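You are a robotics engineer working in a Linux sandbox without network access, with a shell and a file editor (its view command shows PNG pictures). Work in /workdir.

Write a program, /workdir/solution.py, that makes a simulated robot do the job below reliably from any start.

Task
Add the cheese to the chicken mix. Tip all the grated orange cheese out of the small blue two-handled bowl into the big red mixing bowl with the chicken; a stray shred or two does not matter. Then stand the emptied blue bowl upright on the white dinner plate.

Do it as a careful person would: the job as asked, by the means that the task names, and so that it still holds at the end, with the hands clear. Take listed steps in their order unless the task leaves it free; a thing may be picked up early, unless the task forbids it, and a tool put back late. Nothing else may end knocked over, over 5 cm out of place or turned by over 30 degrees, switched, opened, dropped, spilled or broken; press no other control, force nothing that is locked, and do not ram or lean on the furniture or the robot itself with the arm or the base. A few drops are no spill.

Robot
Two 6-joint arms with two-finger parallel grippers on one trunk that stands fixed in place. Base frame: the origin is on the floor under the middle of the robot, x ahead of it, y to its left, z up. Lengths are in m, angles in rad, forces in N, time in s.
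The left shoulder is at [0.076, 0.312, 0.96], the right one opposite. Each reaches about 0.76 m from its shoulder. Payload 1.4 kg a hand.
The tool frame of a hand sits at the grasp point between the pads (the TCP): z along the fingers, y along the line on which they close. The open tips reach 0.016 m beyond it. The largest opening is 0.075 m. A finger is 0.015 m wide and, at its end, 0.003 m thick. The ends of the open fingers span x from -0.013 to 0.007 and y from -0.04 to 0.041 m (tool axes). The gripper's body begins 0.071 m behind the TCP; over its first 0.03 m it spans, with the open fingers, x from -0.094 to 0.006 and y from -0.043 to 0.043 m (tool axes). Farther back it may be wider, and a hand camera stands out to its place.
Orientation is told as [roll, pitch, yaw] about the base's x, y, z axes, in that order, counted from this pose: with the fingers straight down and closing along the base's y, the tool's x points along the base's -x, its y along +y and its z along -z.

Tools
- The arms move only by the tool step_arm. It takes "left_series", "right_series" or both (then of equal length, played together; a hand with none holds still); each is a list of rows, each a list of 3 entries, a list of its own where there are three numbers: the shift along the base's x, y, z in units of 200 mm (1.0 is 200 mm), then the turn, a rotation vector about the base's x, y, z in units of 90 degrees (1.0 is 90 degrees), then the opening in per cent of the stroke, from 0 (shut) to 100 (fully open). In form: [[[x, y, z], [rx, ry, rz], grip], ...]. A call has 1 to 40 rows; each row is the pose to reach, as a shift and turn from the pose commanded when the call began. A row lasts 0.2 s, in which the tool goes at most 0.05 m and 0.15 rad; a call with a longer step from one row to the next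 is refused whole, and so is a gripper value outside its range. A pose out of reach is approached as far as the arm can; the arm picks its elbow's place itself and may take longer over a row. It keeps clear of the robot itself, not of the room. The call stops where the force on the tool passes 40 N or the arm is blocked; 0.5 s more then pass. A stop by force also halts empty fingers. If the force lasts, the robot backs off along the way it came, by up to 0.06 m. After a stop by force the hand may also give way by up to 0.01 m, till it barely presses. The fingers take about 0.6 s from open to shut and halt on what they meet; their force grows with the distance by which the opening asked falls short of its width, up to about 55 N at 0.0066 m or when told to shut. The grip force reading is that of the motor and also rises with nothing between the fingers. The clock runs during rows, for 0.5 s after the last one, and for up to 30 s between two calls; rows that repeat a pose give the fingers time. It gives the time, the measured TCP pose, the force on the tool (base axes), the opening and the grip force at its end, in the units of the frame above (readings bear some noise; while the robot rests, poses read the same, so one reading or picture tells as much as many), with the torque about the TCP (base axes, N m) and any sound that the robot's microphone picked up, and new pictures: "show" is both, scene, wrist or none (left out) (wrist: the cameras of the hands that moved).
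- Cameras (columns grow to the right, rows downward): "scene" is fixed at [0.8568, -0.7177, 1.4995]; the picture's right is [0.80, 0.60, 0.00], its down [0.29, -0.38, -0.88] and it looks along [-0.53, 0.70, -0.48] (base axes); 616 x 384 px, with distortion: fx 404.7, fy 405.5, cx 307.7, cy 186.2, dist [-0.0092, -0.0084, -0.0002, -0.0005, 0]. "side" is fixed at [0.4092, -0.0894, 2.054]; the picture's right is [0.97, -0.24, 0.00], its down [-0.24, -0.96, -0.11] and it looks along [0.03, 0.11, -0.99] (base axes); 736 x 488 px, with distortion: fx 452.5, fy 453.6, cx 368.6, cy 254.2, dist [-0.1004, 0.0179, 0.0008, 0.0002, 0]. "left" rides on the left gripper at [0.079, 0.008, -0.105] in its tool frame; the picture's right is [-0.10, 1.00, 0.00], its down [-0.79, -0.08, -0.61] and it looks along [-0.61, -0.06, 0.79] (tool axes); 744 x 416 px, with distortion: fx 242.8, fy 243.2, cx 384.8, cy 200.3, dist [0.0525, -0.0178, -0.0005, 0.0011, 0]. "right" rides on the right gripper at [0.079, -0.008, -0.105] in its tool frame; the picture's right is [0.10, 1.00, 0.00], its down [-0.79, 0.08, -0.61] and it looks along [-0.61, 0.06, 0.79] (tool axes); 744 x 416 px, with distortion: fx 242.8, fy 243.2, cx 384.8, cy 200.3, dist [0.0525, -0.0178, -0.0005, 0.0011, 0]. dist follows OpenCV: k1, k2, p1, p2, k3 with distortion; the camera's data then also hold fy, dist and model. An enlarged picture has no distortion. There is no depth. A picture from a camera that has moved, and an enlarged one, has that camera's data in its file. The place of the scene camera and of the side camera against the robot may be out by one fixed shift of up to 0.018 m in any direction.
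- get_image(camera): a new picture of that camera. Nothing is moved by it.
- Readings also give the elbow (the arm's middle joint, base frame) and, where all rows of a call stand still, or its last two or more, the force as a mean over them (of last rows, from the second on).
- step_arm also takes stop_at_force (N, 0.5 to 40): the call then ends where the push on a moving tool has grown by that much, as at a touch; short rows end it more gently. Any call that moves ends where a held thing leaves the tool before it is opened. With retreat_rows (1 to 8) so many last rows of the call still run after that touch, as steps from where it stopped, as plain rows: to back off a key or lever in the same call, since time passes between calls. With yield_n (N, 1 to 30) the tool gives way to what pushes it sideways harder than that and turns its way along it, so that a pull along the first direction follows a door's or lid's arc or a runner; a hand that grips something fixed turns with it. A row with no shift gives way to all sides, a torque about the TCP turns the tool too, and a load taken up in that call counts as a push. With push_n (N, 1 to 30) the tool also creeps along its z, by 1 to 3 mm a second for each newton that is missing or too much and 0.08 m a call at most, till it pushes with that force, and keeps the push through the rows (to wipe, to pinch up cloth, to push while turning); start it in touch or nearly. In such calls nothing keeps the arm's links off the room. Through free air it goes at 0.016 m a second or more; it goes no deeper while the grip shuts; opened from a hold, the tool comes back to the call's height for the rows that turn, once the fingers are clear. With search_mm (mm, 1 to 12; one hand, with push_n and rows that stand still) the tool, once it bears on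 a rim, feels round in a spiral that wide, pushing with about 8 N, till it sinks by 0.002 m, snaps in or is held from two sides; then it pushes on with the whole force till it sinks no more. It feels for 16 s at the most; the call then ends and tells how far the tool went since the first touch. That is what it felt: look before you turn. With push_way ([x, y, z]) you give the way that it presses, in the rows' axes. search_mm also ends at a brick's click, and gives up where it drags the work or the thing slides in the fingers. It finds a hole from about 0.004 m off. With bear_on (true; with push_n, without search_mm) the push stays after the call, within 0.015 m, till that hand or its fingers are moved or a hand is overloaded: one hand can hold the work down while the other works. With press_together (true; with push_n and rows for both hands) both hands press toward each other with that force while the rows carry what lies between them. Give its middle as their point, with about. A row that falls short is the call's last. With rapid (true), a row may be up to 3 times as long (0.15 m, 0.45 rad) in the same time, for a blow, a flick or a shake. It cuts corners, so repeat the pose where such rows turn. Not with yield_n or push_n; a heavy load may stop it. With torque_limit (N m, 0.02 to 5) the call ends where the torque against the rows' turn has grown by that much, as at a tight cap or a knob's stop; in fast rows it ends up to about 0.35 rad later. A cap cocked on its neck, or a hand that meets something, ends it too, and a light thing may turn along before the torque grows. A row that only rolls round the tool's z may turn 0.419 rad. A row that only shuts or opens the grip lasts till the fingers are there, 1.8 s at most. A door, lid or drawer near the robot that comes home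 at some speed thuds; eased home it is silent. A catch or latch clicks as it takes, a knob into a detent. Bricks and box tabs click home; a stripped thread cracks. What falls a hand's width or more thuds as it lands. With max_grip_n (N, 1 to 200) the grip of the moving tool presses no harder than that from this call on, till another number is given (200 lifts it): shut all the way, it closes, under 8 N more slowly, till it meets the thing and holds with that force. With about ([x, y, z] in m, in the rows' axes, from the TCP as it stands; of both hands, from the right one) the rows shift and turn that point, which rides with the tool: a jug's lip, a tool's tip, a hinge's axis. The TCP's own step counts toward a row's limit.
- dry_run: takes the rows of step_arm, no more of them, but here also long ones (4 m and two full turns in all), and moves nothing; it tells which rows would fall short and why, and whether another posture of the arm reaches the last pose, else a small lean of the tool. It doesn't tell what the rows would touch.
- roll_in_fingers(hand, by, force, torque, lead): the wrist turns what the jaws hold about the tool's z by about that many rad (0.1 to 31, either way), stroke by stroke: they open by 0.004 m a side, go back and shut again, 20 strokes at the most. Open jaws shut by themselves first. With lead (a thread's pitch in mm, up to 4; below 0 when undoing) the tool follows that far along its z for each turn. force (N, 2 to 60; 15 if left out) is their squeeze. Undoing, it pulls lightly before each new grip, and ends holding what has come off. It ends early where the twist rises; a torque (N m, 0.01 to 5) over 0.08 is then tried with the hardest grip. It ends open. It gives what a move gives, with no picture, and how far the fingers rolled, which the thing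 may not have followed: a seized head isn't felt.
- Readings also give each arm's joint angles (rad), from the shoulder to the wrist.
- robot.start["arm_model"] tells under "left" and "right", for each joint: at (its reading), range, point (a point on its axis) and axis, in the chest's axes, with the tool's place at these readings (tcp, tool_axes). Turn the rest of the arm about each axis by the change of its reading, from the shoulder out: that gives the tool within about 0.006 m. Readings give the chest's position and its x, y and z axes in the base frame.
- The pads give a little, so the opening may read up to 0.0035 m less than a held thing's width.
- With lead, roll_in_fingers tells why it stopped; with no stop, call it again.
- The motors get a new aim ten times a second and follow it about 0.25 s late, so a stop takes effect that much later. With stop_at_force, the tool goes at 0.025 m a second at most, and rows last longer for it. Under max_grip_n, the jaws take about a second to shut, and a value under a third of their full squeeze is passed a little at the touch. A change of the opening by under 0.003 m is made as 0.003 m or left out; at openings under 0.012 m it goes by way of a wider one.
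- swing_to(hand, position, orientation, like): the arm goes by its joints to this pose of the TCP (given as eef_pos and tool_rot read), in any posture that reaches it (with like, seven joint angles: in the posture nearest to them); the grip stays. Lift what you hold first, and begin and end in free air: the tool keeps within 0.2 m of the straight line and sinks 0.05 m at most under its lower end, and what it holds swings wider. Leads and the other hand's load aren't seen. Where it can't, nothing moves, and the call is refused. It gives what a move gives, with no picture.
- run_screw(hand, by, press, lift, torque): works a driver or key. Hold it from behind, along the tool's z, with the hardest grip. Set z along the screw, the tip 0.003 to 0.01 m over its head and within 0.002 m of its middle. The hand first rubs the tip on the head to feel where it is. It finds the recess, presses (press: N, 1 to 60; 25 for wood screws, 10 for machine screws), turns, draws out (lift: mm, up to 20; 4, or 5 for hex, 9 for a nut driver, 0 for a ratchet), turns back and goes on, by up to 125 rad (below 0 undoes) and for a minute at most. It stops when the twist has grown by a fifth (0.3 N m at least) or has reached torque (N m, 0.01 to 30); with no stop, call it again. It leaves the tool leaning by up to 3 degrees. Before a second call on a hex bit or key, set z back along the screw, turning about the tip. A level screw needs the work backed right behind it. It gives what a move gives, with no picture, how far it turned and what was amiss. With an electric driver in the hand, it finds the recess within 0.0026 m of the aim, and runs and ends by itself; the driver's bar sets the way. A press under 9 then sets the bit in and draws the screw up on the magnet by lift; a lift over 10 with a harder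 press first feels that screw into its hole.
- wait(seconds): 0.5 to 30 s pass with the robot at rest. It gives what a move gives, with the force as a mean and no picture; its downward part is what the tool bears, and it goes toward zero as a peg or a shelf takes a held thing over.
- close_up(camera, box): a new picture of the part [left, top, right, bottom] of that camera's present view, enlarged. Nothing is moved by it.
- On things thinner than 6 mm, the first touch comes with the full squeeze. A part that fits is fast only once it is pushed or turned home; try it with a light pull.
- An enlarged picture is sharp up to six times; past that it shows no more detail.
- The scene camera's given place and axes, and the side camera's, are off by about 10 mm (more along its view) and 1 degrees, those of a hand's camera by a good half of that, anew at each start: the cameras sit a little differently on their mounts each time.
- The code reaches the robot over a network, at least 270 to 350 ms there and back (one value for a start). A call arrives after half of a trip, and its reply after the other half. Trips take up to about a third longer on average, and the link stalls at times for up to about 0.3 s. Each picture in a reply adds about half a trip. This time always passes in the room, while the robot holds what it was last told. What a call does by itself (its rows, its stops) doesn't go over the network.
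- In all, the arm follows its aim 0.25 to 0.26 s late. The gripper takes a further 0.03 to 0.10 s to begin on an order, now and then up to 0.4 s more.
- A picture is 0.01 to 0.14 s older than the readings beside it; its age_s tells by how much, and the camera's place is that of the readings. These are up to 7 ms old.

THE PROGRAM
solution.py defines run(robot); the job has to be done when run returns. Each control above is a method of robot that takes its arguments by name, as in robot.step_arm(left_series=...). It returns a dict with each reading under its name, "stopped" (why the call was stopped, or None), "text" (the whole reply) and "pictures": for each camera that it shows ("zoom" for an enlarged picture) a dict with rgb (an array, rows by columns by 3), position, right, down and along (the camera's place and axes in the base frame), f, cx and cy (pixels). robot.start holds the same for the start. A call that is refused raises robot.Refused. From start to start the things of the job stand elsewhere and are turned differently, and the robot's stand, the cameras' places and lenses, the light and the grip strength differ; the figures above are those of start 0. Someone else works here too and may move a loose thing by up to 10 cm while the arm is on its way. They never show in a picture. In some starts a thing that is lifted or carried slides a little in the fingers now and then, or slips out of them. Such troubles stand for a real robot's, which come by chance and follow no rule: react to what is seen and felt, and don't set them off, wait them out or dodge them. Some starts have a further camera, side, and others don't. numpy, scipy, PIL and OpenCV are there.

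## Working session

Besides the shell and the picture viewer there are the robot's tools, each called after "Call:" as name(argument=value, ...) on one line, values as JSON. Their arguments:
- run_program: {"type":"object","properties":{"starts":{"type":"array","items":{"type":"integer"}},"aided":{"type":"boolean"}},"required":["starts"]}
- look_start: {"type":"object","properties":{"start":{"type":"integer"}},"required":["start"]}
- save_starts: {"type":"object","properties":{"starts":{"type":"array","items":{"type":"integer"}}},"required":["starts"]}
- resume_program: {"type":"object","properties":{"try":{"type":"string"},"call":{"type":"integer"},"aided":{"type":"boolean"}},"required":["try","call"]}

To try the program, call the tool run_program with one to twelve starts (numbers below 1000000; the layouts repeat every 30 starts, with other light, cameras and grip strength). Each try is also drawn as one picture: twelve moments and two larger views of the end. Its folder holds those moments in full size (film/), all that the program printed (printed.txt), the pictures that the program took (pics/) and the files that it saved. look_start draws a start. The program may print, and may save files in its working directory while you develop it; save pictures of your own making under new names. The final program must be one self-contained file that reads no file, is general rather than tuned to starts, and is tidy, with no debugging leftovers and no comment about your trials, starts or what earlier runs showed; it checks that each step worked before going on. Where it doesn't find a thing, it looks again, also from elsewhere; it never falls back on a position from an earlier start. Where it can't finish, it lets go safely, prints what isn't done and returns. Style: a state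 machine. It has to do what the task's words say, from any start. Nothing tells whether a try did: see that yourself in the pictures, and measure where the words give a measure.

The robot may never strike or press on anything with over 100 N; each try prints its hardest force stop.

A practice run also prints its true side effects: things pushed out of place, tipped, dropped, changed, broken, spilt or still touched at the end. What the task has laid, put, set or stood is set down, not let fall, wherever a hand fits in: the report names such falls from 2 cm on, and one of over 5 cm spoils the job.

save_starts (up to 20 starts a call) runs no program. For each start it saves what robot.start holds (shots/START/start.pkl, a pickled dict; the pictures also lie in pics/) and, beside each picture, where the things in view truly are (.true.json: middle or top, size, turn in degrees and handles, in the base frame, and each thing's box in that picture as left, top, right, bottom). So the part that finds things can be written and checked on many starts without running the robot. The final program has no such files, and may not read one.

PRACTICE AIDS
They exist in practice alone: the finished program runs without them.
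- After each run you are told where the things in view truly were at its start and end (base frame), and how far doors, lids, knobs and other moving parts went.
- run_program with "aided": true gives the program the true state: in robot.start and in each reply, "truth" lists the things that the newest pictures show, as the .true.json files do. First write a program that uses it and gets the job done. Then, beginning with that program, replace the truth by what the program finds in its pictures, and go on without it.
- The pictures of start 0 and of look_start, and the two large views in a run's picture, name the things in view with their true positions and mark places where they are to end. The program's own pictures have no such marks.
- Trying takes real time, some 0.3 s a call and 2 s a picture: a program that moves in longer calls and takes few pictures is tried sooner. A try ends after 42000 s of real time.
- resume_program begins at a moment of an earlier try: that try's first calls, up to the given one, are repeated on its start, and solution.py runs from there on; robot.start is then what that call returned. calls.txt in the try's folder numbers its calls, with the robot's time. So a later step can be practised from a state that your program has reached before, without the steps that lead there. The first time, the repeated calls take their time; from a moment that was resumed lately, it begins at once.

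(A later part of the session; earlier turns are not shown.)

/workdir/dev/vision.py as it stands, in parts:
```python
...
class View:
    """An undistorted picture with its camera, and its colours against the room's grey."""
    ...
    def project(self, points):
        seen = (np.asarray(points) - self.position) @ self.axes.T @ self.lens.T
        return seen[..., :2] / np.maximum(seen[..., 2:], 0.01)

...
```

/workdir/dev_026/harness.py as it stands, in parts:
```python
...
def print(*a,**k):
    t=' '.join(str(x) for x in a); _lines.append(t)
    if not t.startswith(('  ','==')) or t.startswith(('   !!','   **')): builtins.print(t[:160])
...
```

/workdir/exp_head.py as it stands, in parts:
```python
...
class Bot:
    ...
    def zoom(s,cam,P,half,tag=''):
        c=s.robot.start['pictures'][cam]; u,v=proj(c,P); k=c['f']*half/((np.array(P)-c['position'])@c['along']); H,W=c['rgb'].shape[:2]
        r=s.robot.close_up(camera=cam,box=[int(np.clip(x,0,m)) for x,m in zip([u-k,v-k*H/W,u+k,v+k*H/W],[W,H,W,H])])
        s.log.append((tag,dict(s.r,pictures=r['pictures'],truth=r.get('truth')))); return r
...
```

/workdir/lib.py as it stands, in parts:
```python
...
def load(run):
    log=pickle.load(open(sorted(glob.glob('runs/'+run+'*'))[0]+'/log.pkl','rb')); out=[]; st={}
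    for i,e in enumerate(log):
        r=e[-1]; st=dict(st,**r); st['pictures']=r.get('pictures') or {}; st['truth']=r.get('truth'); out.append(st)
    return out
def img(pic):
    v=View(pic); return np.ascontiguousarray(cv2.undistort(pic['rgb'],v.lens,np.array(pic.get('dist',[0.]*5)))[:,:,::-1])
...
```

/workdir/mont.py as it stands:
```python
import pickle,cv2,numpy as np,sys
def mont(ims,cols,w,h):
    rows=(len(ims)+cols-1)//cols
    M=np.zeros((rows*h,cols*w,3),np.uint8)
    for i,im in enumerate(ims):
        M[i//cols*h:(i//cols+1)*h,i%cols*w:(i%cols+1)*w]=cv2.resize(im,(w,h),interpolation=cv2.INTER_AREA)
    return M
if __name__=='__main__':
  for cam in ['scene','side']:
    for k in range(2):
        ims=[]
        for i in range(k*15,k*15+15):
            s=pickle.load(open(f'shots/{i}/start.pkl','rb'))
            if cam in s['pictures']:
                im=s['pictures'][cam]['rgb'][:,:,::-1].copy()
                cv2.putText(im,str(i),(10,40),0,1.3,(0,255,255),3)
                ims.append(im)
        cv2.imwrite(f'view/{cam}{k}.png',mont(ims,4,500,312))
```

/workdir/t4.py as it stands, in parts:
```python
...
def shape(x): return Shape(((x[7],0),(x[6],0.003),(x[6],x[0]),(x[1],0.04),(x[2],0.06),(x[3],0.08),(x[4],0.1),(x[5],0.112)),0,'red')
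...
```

View /workdir/runs/027_start100/film.png

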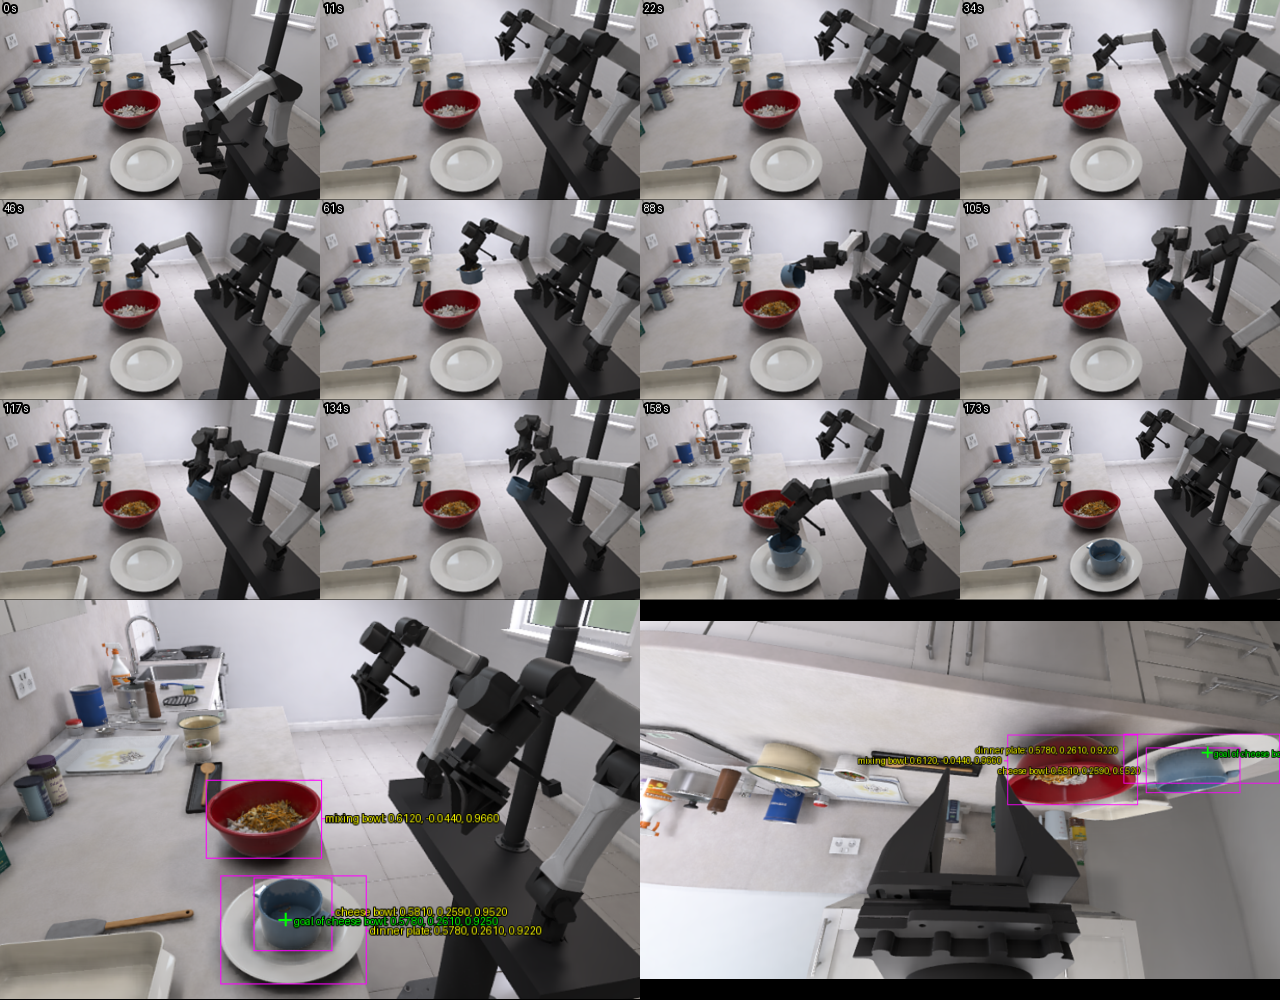

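```bash
cd /workdir && cat > ends.py <<'E'
import sys,glob,cv2,numpy as np
from mont import mont
ims=[]
for d in sorted(glob.glob('runs/'+sys.argv[1]+'*')):
    e=cv2.imread(sorted(glob.glob(d+'/film/*.png'))[-1]); z=sorted(glob.glob(d+'/pics/*zoom.png'))
    e=cv2.resize(e,(600,375),interpolation=cv2.INTER_AREA); zi=np.zeros((375,300,3),np.uint8)
    if z:
        a=cv2.imread(z[-1]); k=min(300/a.shape[1],375/a.shape[0]); a=cv2.resize(a,None,fx=k,fy=k,interpolation=cv2.INTER_AREA)[:375,:300]; zi[:a.shape[0],:a.shape[1]]=a
    im=np.hstack([e,zi]); cv2.putText(im,d[14:]+' z%d'%len(z),(8,28),0,0.9,(0,255,255),2); ims.append(im)
cv2.imwrite('view/ends.png',mont(ims,2,900,375))
E
python ends.py 027
```

```text
(no output)
```

View /workdir/view/ends.png

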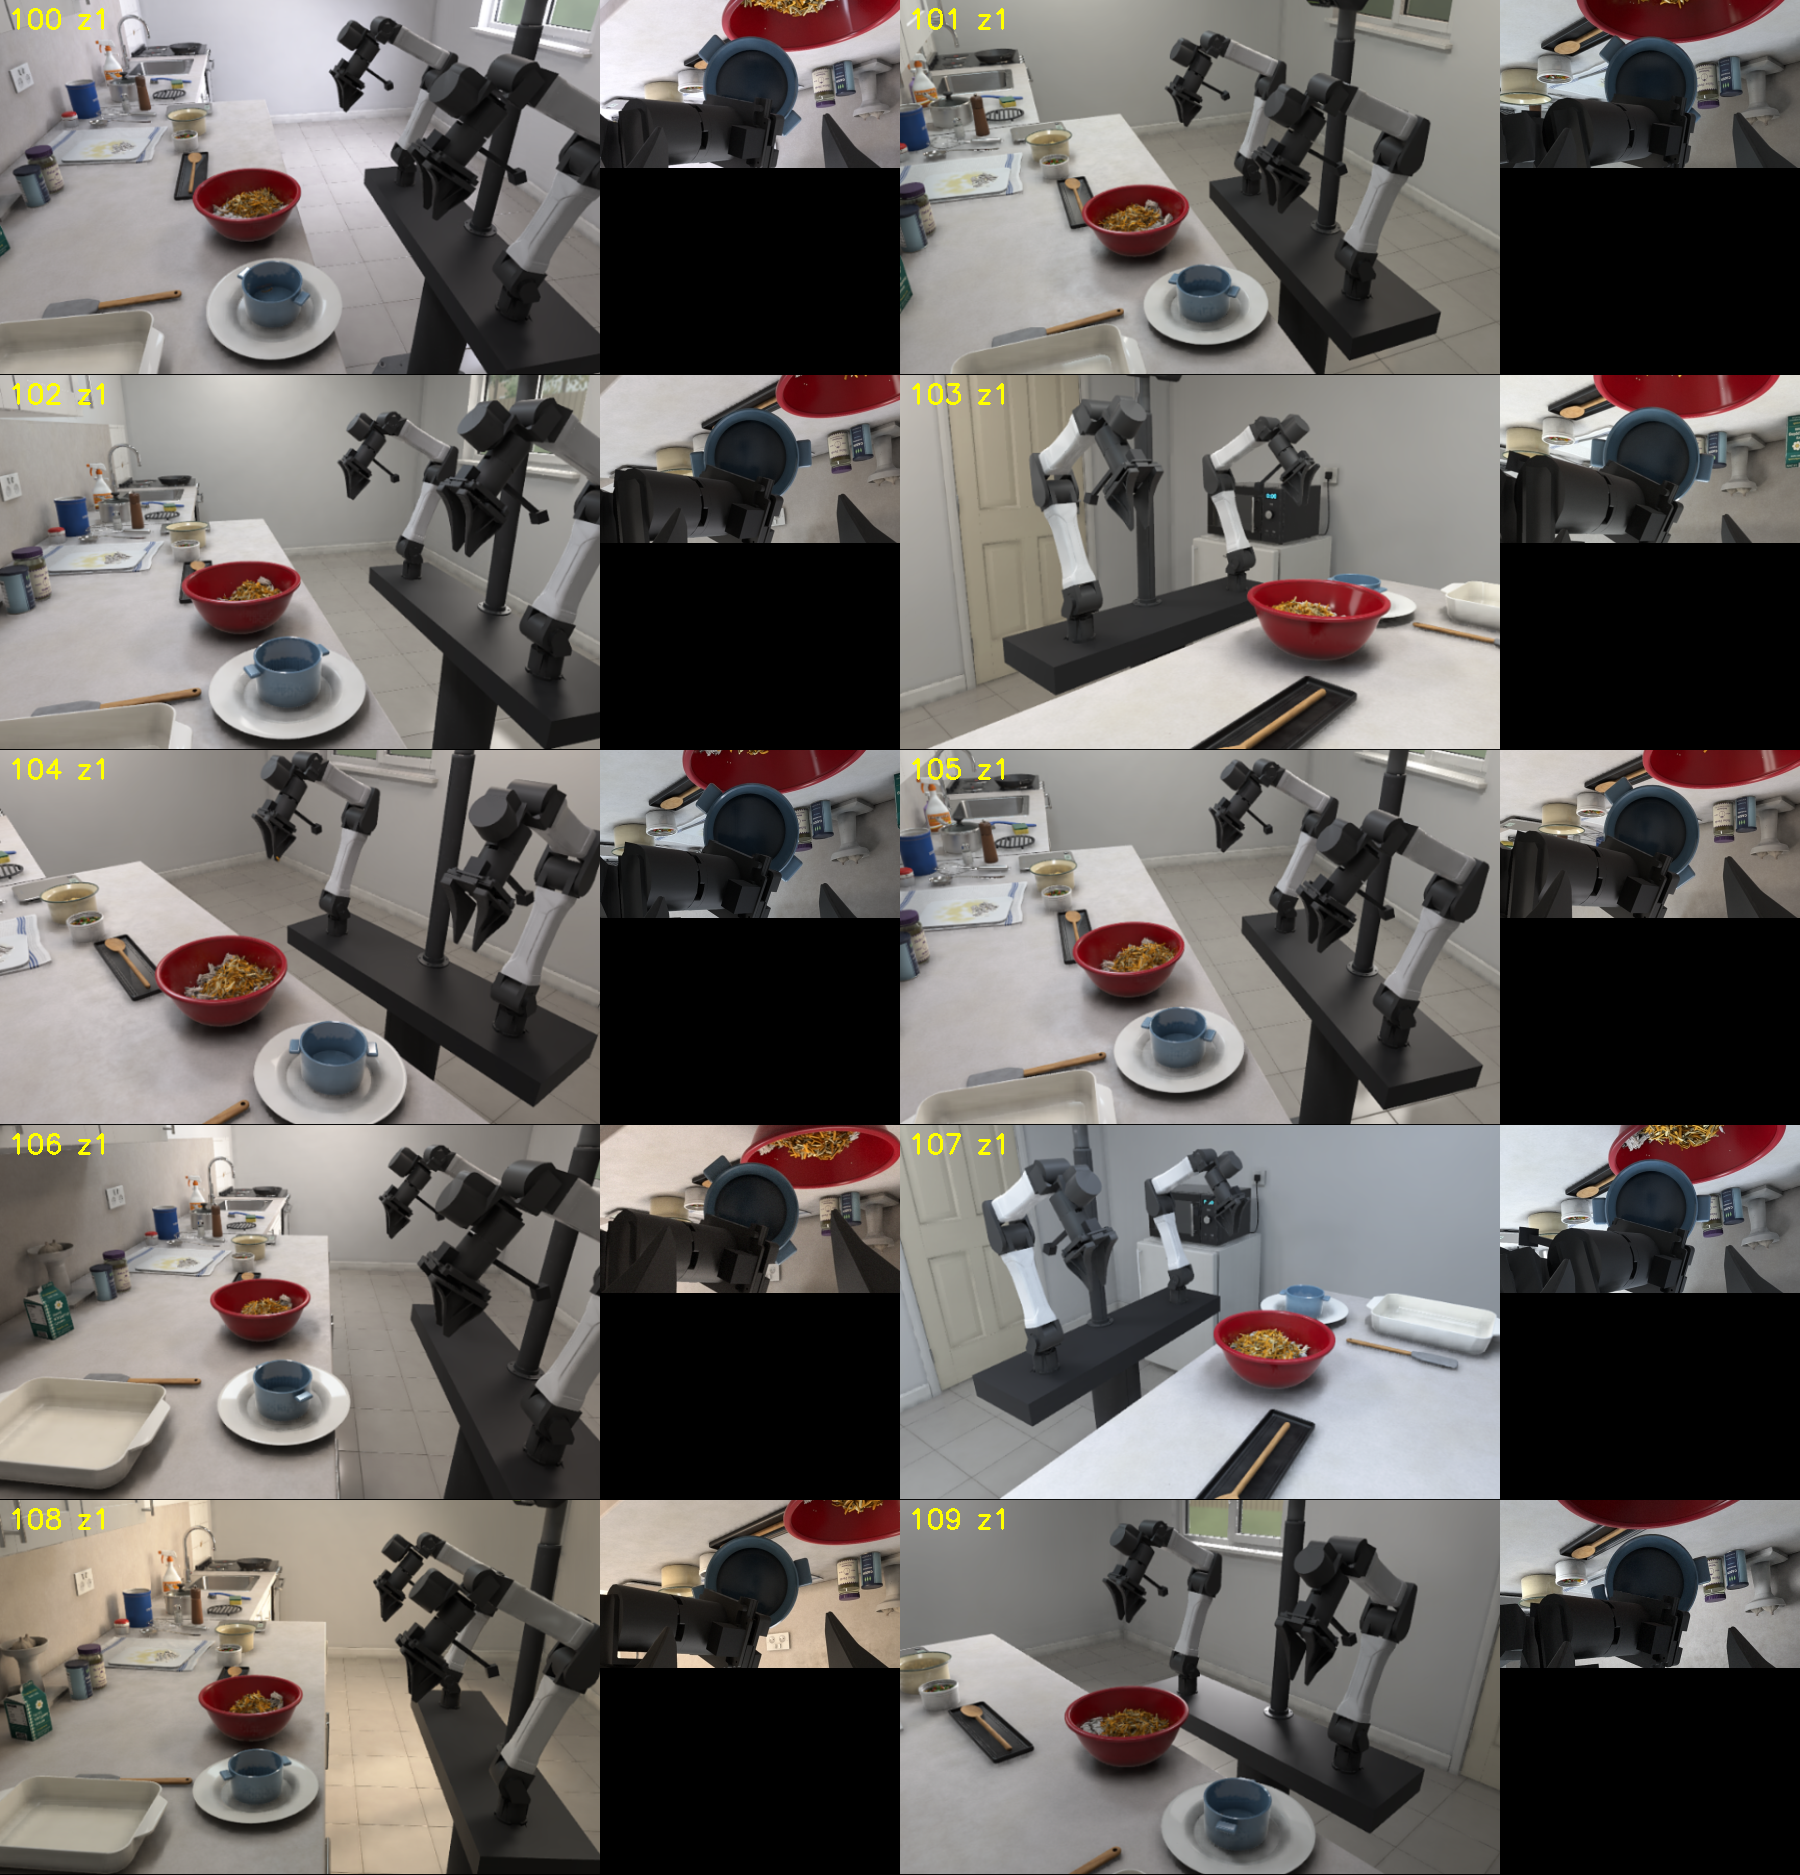

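```bash
cd /workdir && python - <<'E'
import cv2,glob,numpy as np
d='runs/027_start104'
e=cv2.imread(sorted(glob.glob(d+'/film/*.png'))[-1]); print(e.shape)
k=e.shape[1]/600
a=cv2.resize(e[int(50*k):int(130*k),int(230*k):int(330*k)],(500,400),interpolation=cv2.INTER_CUBIC)
f=cv2.imread(d+'/film.png')[600:1000,640:]
cv2.imwrite('view/a.png',np.hstack([a,f]))
E
```

```text
(400, 640, 3)
```

View /workdir/view/a.png

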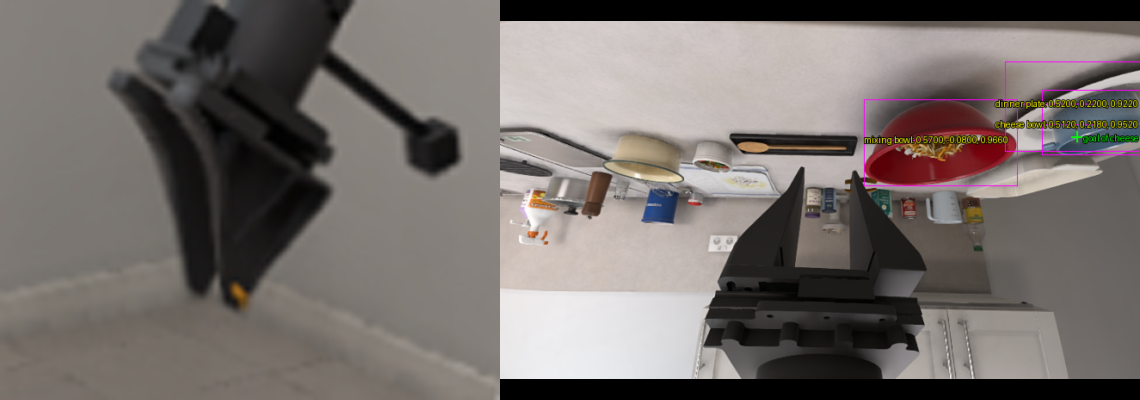

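Call:
run_program(starts=[110,111,112,113,114,115,116,117,118,119], aided=false)

```text
start 110: the program ran to its end; ended at 175 s after 75 calls; force stops 0; side effects: none; picture: runs/028_start110/film.png
truly, at the start (base frame, m): cheese bowl middle [0.583, -0.421, 0.946], turned -147.0 degrees; mixing bowl middle [0.64, -0.005, 0.966], turned -94.0 degrees; dinner plate middle [0.532, 0.365, 0.922], turned -175.0 degrees; top worktop unit drawer middle [0.658, 0.37, 0.78], slid to 0.0 (shut 0.0, open 0.475); right pan cupboard door middle [0.459, -0.503, 0.511], turned to 0.0 degrees (shut 0.0, open 108.0); wooden spoon middle [0.737, -0.345, 0.922], turned -89.0 degrees
truly, at the end (base frame, m): cheese bowl middle [0.528, 0.365, 0.952], turned 60.0 degrees; mixing bowl middle [0.64, -0.005, 0.966], turned -94.0 degrees; dinner plate middle [0.532, 0.365, 0.922], turned -175.0 degrees
truly, parts that move: top worktop unit drawer slides from 0 (shut) to 475 (open) mm: 0 at the start, 0 to 0 on the way, 0 at the end; right pan cupboard door turns from 0 (shut) to 108 (open) degrees: 0 at the start, 0 to 0 on the way, 0 at the end; second worktop unit drawer slides from 0 (shut) to 475 (open) mm: 0 at the start, 0 to 0 on the way, 0 at the end

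start 111: the program ran to its end; ended at 180 s after 77 calls; force stops 0; side effects: none; picture: runs/028_start111/film.png
truly, at the start (base frame, m): cheese bowl middle [0.555, -0.357, 0.946], turned 97.0 degrees; mixing bowl middle [0.67, -0.08, 0.966], turned -90.0 degrees; dinner plate middle [0.619, 0.23, 0.922], turned -89.0 degrees; top worktop unit drawer middle [0.708, 0.32, 0.78], slid to 0.0 (shut 0.0, open 0.475); right pan cupboard door middle [0.509, -0.553, 0.511], turned to 0.0 degrees (shut 0.0, open 108.0)
truly, at the end (base frame, m): cheese bowl middle [0.621, 0.229, 0.952], turned -100.0 degrees; mixing bowl middle [0.67, -0.08, 0.966], turned -90.0 degrees; dinner plate middle [0.619, 0.23, 0.922], turned -89.0 degrees
truly, parts that move: top worktop unit drawer slides from 0 (shut) to 475 (open) mm: 0 at the start, 0 to 0 on the way, 0 at the end; right pan cupboard door turns from 0 (shut) to 108 (open) degrees: 0 at the start, 0 to 0 on the way, 0 at the end; second worktop unit drawer slides from 0 (shut) to 475 (open) mm: 0 at the start, 0 to 0 on the way, 0 at the end

start 112: the simulator could not run this start; take another

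start 113: the program ran to its end; ended at 212 s after 86 calls; force stops 0; side effects: none; picture: runs/028_start113/film.png
truly, at the start (base frame, m): cheese bowl middle [0.522, -0.22, 0.946], turned 100.0 degrees; mixing bowl middle [0.57, 0.02, 0.966], turned -90.0 degrees; dinner plate middle [0.487, 0.35, 0.922], turned 84.0 degrees; spoon rest middle [0.687, -0.285, 0.917], turned -89.0 degrees; wooden spoon middle [0.687, -0.295, 0.922], turned -89.0 degrees; right pan cupboard door middle [0.409, -0.453, 0.511], turned to 0.0 degrees (shut 0.0, open 108.0)
truly, at the end (base frame, m): cheese bowl middle [0.491, 0.347, 0.952], turned -100.0 degrees; mixing bowl middle [0.57, 0.02, 0.966], turned -90.0 degrees; dinner plate middle [0.487, 0.35, 0.922], turned 84.0 degrees
truly, parts that move: right pan cupboard door turns from 0 (shut) to 108 (open) degrees: 0 at the start, 0 to 0 on the way, 0 at the end; top worktop unit drawer slides from 0 (shut) to 475 (open) mm: 0 at the start, 0 to 0 on the way, 0 at the end; second worktop unit drawer slides from 0 (shut) to 475 (open) mm: 0 at the start, 0 to 0 on the way, 0 at the end

start 114: the program ran to its end; ended at 242 s after 109 calls; force stops 0; side effects: none; picture: runs/028_start114/film.png
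truly, at the start (base frame, m): cheese bowl middle [0.504, -0.326, 0.946], turned -151.0 degrees; mixing bowl middle [0.62, -0.03, 0.966], turned -90.0 degrees; dinner plate middle [0.541, 0.333, 0.922], turned -167.0 degrees; top worktop unit drawer middle [0.658, 0.37, 0.78], slid to 0.0 (shut 0.0, open 0.475); second worktop unit drawer middle [0.658, 0.37, 0.636], slid to 0.0 (shut 0.0, open 0.475); spoon rest middle [0.737, -0.335, 0.917], turned -89.0 degrees; wooden spoon middle [0.737, -0.345, 0.922], turned -89.0 degrees
truly, at the end (base frame, m): cheese bowl middle [0.542, 0.333, 0.952], turned 56.0 degrees; mixing bowl middle [0.62, -0.03, 0.966], turned -90.0 degrees; dinner plate middle [0.541, 0.333, 0.922], turned -167.0 degrees
truly, parts that move: top worktop unit drawer slides from 0 (shut) to 475 (open) mm: 0 at the start, 0 to 0 on the way, 0 at the end; second worktop unit drawer slides from 0 (shut) to 475 (open) mm: 0 at the start, 0 to 0 on the way, 0 at the end

start 115: the program ran to its end; ended at 227 s after 99 calls; force stops 0; side effects: none; picture: runs/028_start115/film.png
truly, at the start (base frame, m): cheese bowl middle [0.538, -0.252, 0.946], turned -156.0 degrees; mixing bowl middle [0.663, 0.046, 0.966], turned -90.0 degrees; dinner plate middle [0.612, 0.355, 0.922], turned -93.0 degrees; top worktop unit drawer middle [0.708, 0.42, 0.78], slid to 0.0 (shut 0.0, open 0.475)
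truly, at the end (base frame, m): cheese bowl middle [0.618, 0.351, 0.952], turned 52.0 degrees; mixing bowl middle [0.663, 0.046, 0.966], turned -90.0 degrees; dinner plate middle [0.612, 0.355, 0.922], turned -93.0 degrees
truly, parts that move: top worktop unit drawer slides from 0 (shut) to 475 (open) mm: 0 at the start, 0 to 0 on the way, 0 at the end; second worktop unit drawer slides from 0 (shut) to 475 (open) mm: 0 at the start, 0 to 0 on the way, 0 at the end

start 116: the program ran to its end; ended at 227 s after 92 calls; force stops 0; side effects: none; picture: runs/028_start116/film.png
truly, at the start (base frame, m): cheese bowl middle [0.472, -0.417, 0.946], turned -178.0 degrees; mixing bowl middle [0.62, -0.08, 0.966], turned -90.0 degrees; dinner plate middle [0.537, 0.256, 0.922], turned -99.0 degrees; top worktop unit drawer middle [0.658, 0.32, 0.78], slid to 0.0 (shut 0.0, open 0.475); right pan cupboard door middle [0.459, -0.553, 0.511], turned to 0.0 degrees (shut 0.0, open 108.0); second worktop unit drawer middle [0.658, 0.32, 0.636], slid to 0.0 (shut 0.0, open 0.475)
truly, at the end (base frame, m): cheese bowl middle [0.53, 0.255, 0.952], turned 44.0 degrees; mixing bowl middle [0.62, -0.08, 0.966], turned -90.0 degrees; dinner plate middle [0.537, 0.256, 0.922], turned -99.0 degrees
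truly, parts that move: top worktop unit drawer slides from 0 (shut) to 475 (open) mm: 0 at the start, 0 to 0 on the way, 0 at the end; right pan cupboard door turns from 0 (shut) to 108 (open) degrees: 0 at the start, 0 to 0 on the way, 0 at the end; second worktop unit drawer slides from 0 (shut) to 475 (open) mm: 0 at the start, 0 to 0 on the way, 0 at the end

start 117: the program ran to its end; ended at 216 s after 91 calls; force stops 0; side effects: none; picture: runs/028_start117/film.png
truly, at the start (base frame, m): cheese bowl middle [0.562, -0.41, 0.946], turned -71.0 degrees; mixing bowl middle [0.62, -0.03, 0.966], turned -90.0 degrees; dinner plate middle [0.532, 0.27, 0.922], turned -3.0 degrees; top worktop unit drawer middle [0.658, 0.37, 0.78], slid to 0.0 (shut 0.0, open 0.475); right pan cupboard door middle [0.459, -0.503, 0.511], turned to 0.0 degrees (shut 0.0, open 108.0)
truly, at the end (base frame, m): cheese bowl middle [0.527, 0.266, 0.952], turned 95.0 degrees; mixing bowl middle [0.62, -0.03, 0.966], turned -90.0 degrees; dinner plate middle [0.532, 0.27, 0.922], turned -3.0 degrees
truly, parts that move: top worktop unit drawer slides from 0 (shut) to 475 (open) mm: 0 at the start, 0 to 0 on the way, 0 at the end; right pan cupboard door turns from 0 (shut) to 108 (open) degrees: 0 at the start, 0 to 0 on the way, 0 at the end; second worktop unit drawer slides from 0 (shut) to 475 (open) mm: 0 at the start, 0 to 0 on the way, 0 at the end

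start 118: the program ran to its end; ended at 175 s after 74 calls; force stops 0; side effects: none; picture: runs/028_start118/film.png
truly, at the start (base frame, m): cheese bowl middle [0.484, -0.398, 0.946], turned -99.0 degrees; mixing bowl middle [0.611, -0.042, 0.966], turned 95.0 degrees; dinner plate middle [0.491, 0.291, 0.922], turned 177.0 degrees; right pan cupboard door middle [0.409, -0.553, 0.511], turned to 0.0 degrees (shut 0.0, open 108.0); wooden spoon middle [0.687, -0.395, 0.922], turned -89.0 degrees; spoon rest middle [0.687, -0.385, 0.917], turned -89.0 degrees; ramekin middle [0.73, -0.625, 0.939], turned -90.0 degrees
truly, at the end (base frame, m): cheese bowl middle [0.493, 0.29, 0.952], turned 81.0 degrees; mixing bowl middle [0.611, -0.042, 0.966], turned 95.0 degrees; dinner plate middle [0.491, 0.291, 0.922], turned 177.0 degrees
truly, parts that move: right pan cupboard door turns from 0 (shut) to 108 (open) degrees: 0 at the start, 0 to 0 on the way, 0 at the end; top worktop unit drawer slides from 0 (shut) to 475 (open) mm: 0 at the start, 0 to 0 on the way, 0 at the end; second worktop unit drawer slides from 0 (shut) to 475 (open) mm: 0 at the start, 0 to 0 on the way, 0 at the end

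start 119: the program ran to its end; ended at 184 s after 78 calls; force stops 0; side effects: none; picture: runs/028_start119/film.png
truly, at the start (base frame, m): cheese bowl middle [0.463, -0.492, 0.946], turned -172.0 degrees; mixing bowl middle [0.608, -0.164, 0.966], turned -91.0 degrees; dinner plate middle [0.507, 0.159, 0.922], turned 95.0 degrees; top worktop unit drawer middle [0.608, 0.22, 0.78], slid to 0.0 (shut 0.0, open 0.475); second worktop unit drawer middle [0.608, 0.22, 0.636], slid to 0.0 (shut 0.0, open 0.475); right pan cupboard door middle [0.409, -0.653, 0.511], turned to 0.0 degrees (shut 0.0, open 108.0); wooden spoon middle [0.687, -0.495, 0.922], turned -89.0 degrees; spoon rest middle [0.687, -0.485, 0.917], turned -89.0 degrees
truly, at the end (base frame, m): cheese bowl middle [0.512, 0.157, 0.952], turned 28.0 degrees; mixing bowl middle [0.608, -0.164, 0.966], turned -91.0 degrees; dinner plate middle [0.507, 0.159, 0.922], turned 95.0 degrees
truly, parts that move: top worktop unit drawer slides from 0 (shut) to 475 (open) mm: 0 at the start, 0 to 0 on the way, 0 at the end; second worktop unit drawer slides from 0 (shut) to 475 (open) mm: 0 at the start, 0 to 0 on the way, 0 at the end; right pan cupboard door turns from 0 (shut) to 108 (open) degrees: 0 at the start, 0 to 0 on the way, 0 at the end
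```

```bash
cd /workdir && for d in runs/028_*; do echo $d $(cat $d/printed.txt 2>&1); done; ls runs/028_start112 2>&1; sed -i "s/^for d in sorted(glob.glob('runs\/'+sys.argv\[1\]+'\*')):/for d in sorted(glob.glob('runs\/'+sys.argv[1]+'*')):\n    if not glob.glob(d+'\/film\/*.png'): continue/" ends.py; python ends.py 028
```

```text
runs/028_start110
runs/028_start111
runs/028_start113
runs/028_start114
runs/028_start115
runs/028_start116
runs/028_start117
runs/028_start118
runs/028_start119
ls: cannot access 'runs/028_start112': No such file or directory
```

View /workdir/view/ends.png

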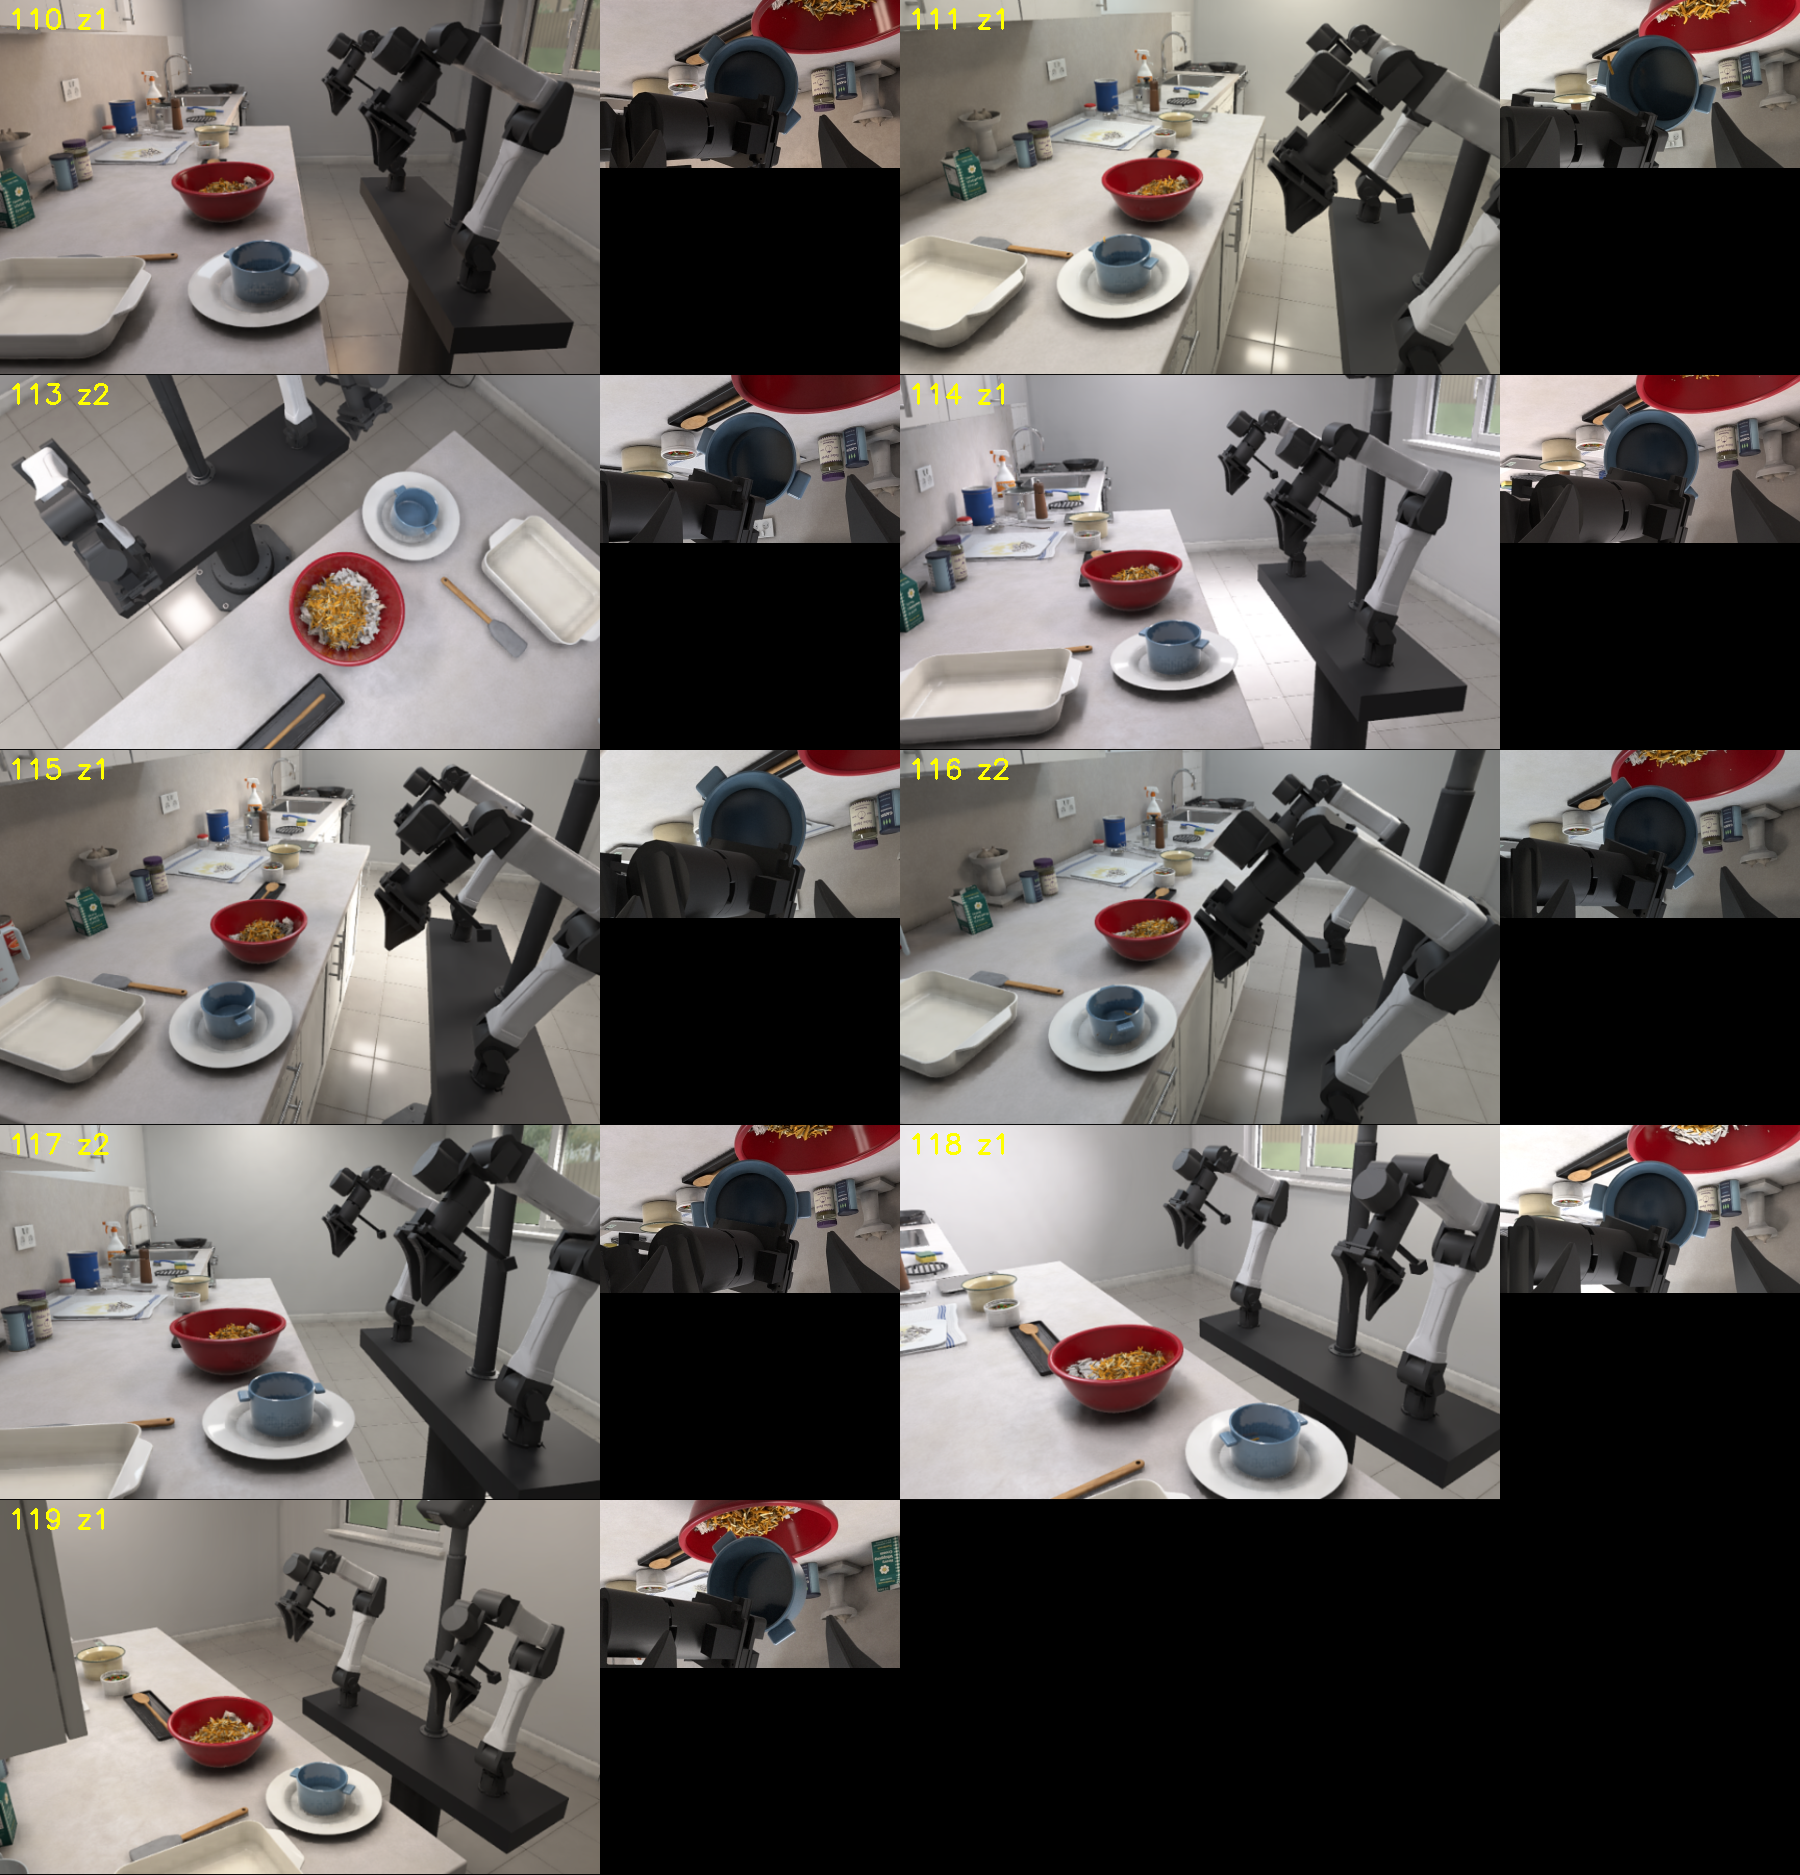

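```bash
cd /workdir && python - <<'E'
import cv2,glob,numpy as np
from mont import mont
ims=[]
for s,c in ((111,(222,262)),(116,(215,265)),(118,(365,312))):
    d='runs/028_start%d'%s
    e=cv2.imread(sorted(glob.glob(d+'/film/*.png'))[-1]); k=e.shape[1]/600
    ims.append(cv2.resize(e[int((c[1]-45)*k):int((c[1]+45)*k),int((c[0]-80)*k):int((c[0]+80)*k)],(600,336),interpolation=cv2.INTER_CUBIC))
    z=sorted(glob.glob(d+'/pics/*zoom.png'))
    ims.append(cv2.imread(z[0])); 
    ims.append(cv2.imread(z[-1]) if len(z)>1 else cv2.imread(sorted(glob.glob(d+'/pics/*left.png'))[-2]))
cv2.imwrite('view/a.png',mont(ims,3,600,336))
E
cut -c1-110 runs/028_start114/calls.txt | sed -n 20,62p
```

```text
20 38.7 s step_arm
21 39.9 s step_arm
22 41.1 s step_arm
23 42.1 s step_arm
24 44.9 s step_arm
25 46.2 s step_arm
26 47.2 s step_arm
27 49.5 s step_arm
28 51.9 s step_arm
29 53.7 s step_arm
30 54.8 s step_arm
31 61.1 s step_arm
32 62.1 s step_arm
33 66.8 s step_arm
34 67.8 s step_arm
35 70.0 s step_arm
36 72.6 s step_arm
37 74.5 s step_arm
38 76.4 s step_arm
39 79.4 s step_arm
40 82.1 s step_arm
41 84.5 s step_arm
42 85.5 s step_arm
43 89.4 s step_arm
44 90.5 s step_arm
45 93.3 s step_arm
46 94.5 s step_arm
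47 95.7 s step_arm
48 96.7 s step_arm
49 98.8 s step_arm
50 100.1 s step_arm
51 101.3 s step_arm
52 102.5 s step_arm
53 103.6 s step_arm
54 106.5 s step_arm
55 107.7 s step_arm
56 108.7 s step_arm
57 111.3 s step_arm
58 113.8 s step_arm
59 115.6 s step_arm
60 116.7 s step_arm
61 123.0 s step_arm
62 124.1 s step_arm
```

View /workdir/view/a.png

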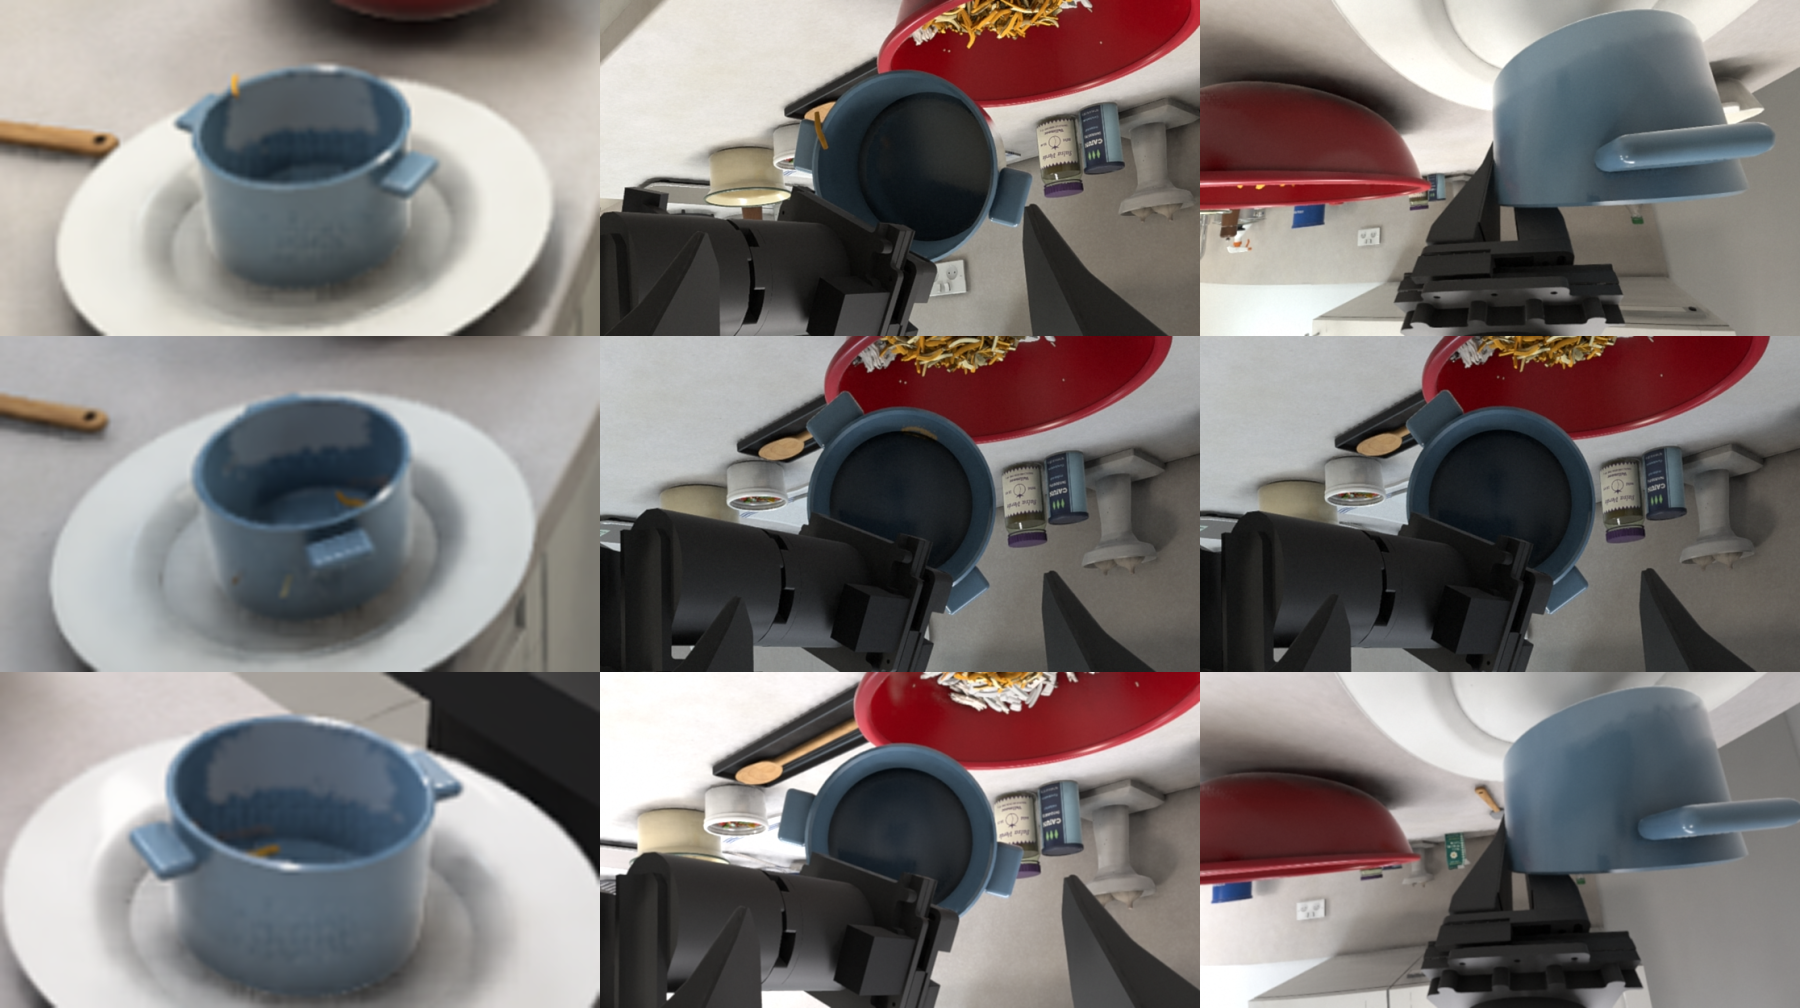

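View /workdir/runs/028_start114/film.png

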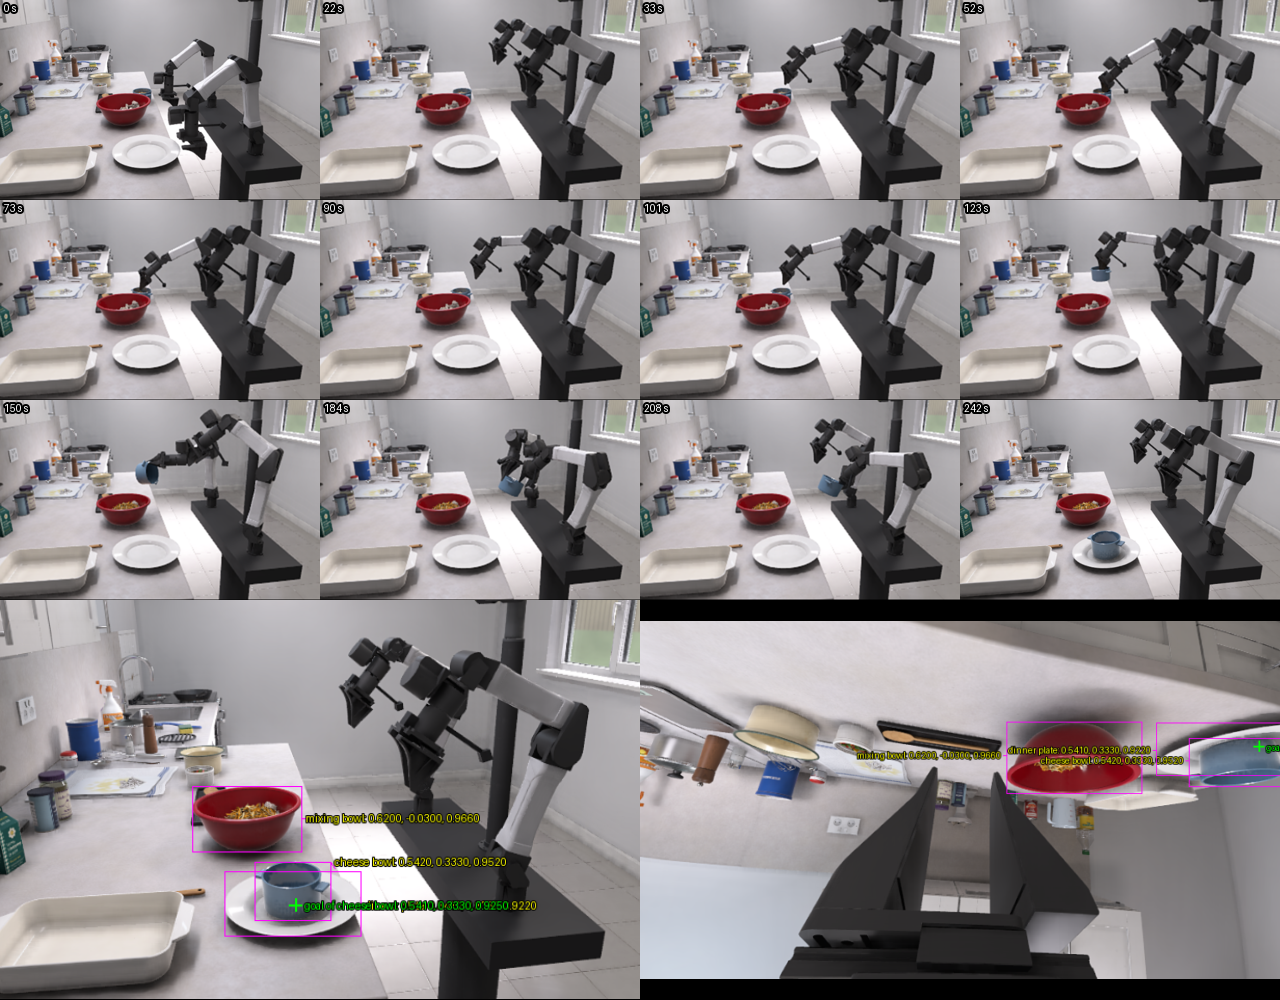

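```bash
cd /workdir && cat > t41.py <<'E'
exec(open('lib.py').read())
ims=[]
for d in sorted(glob.glob('runs/02[23456]*')):
    L=load(d[5:]); r=L[-1]; T={}
    for q in L:
        for t in q['truth'] or []: T[t['name']]=t
    cam=[c for c in ('side','scene') if c in r['pictures']]
    if not cam: continue
    pic=r['pictures'][cam[0]]; v=View(pic); im=img(pic); c=np.array(T['cheese bowl']['centre'])
    p=v.project(c); s=v.lens[0,0]/np.linalg.norm(c-v.position)*0.1
    M=np.array([[100/s,0,100-p[0]*100/s],[0,100/s,100-p[1]*100/s]]); o=cv2.warpAffine(im,M,(200,200),flags=cv2.INTER_CUBIC)
    cv2.putText(o,d[5:8]+'/'+d[14:],(2,16),0,0.55,(0,255,255),2); ims.append(o)
cv2.imwrite('view/a.png',mont(ims,8,200,200))
E
python t41.py
```

```text
(no output)
```

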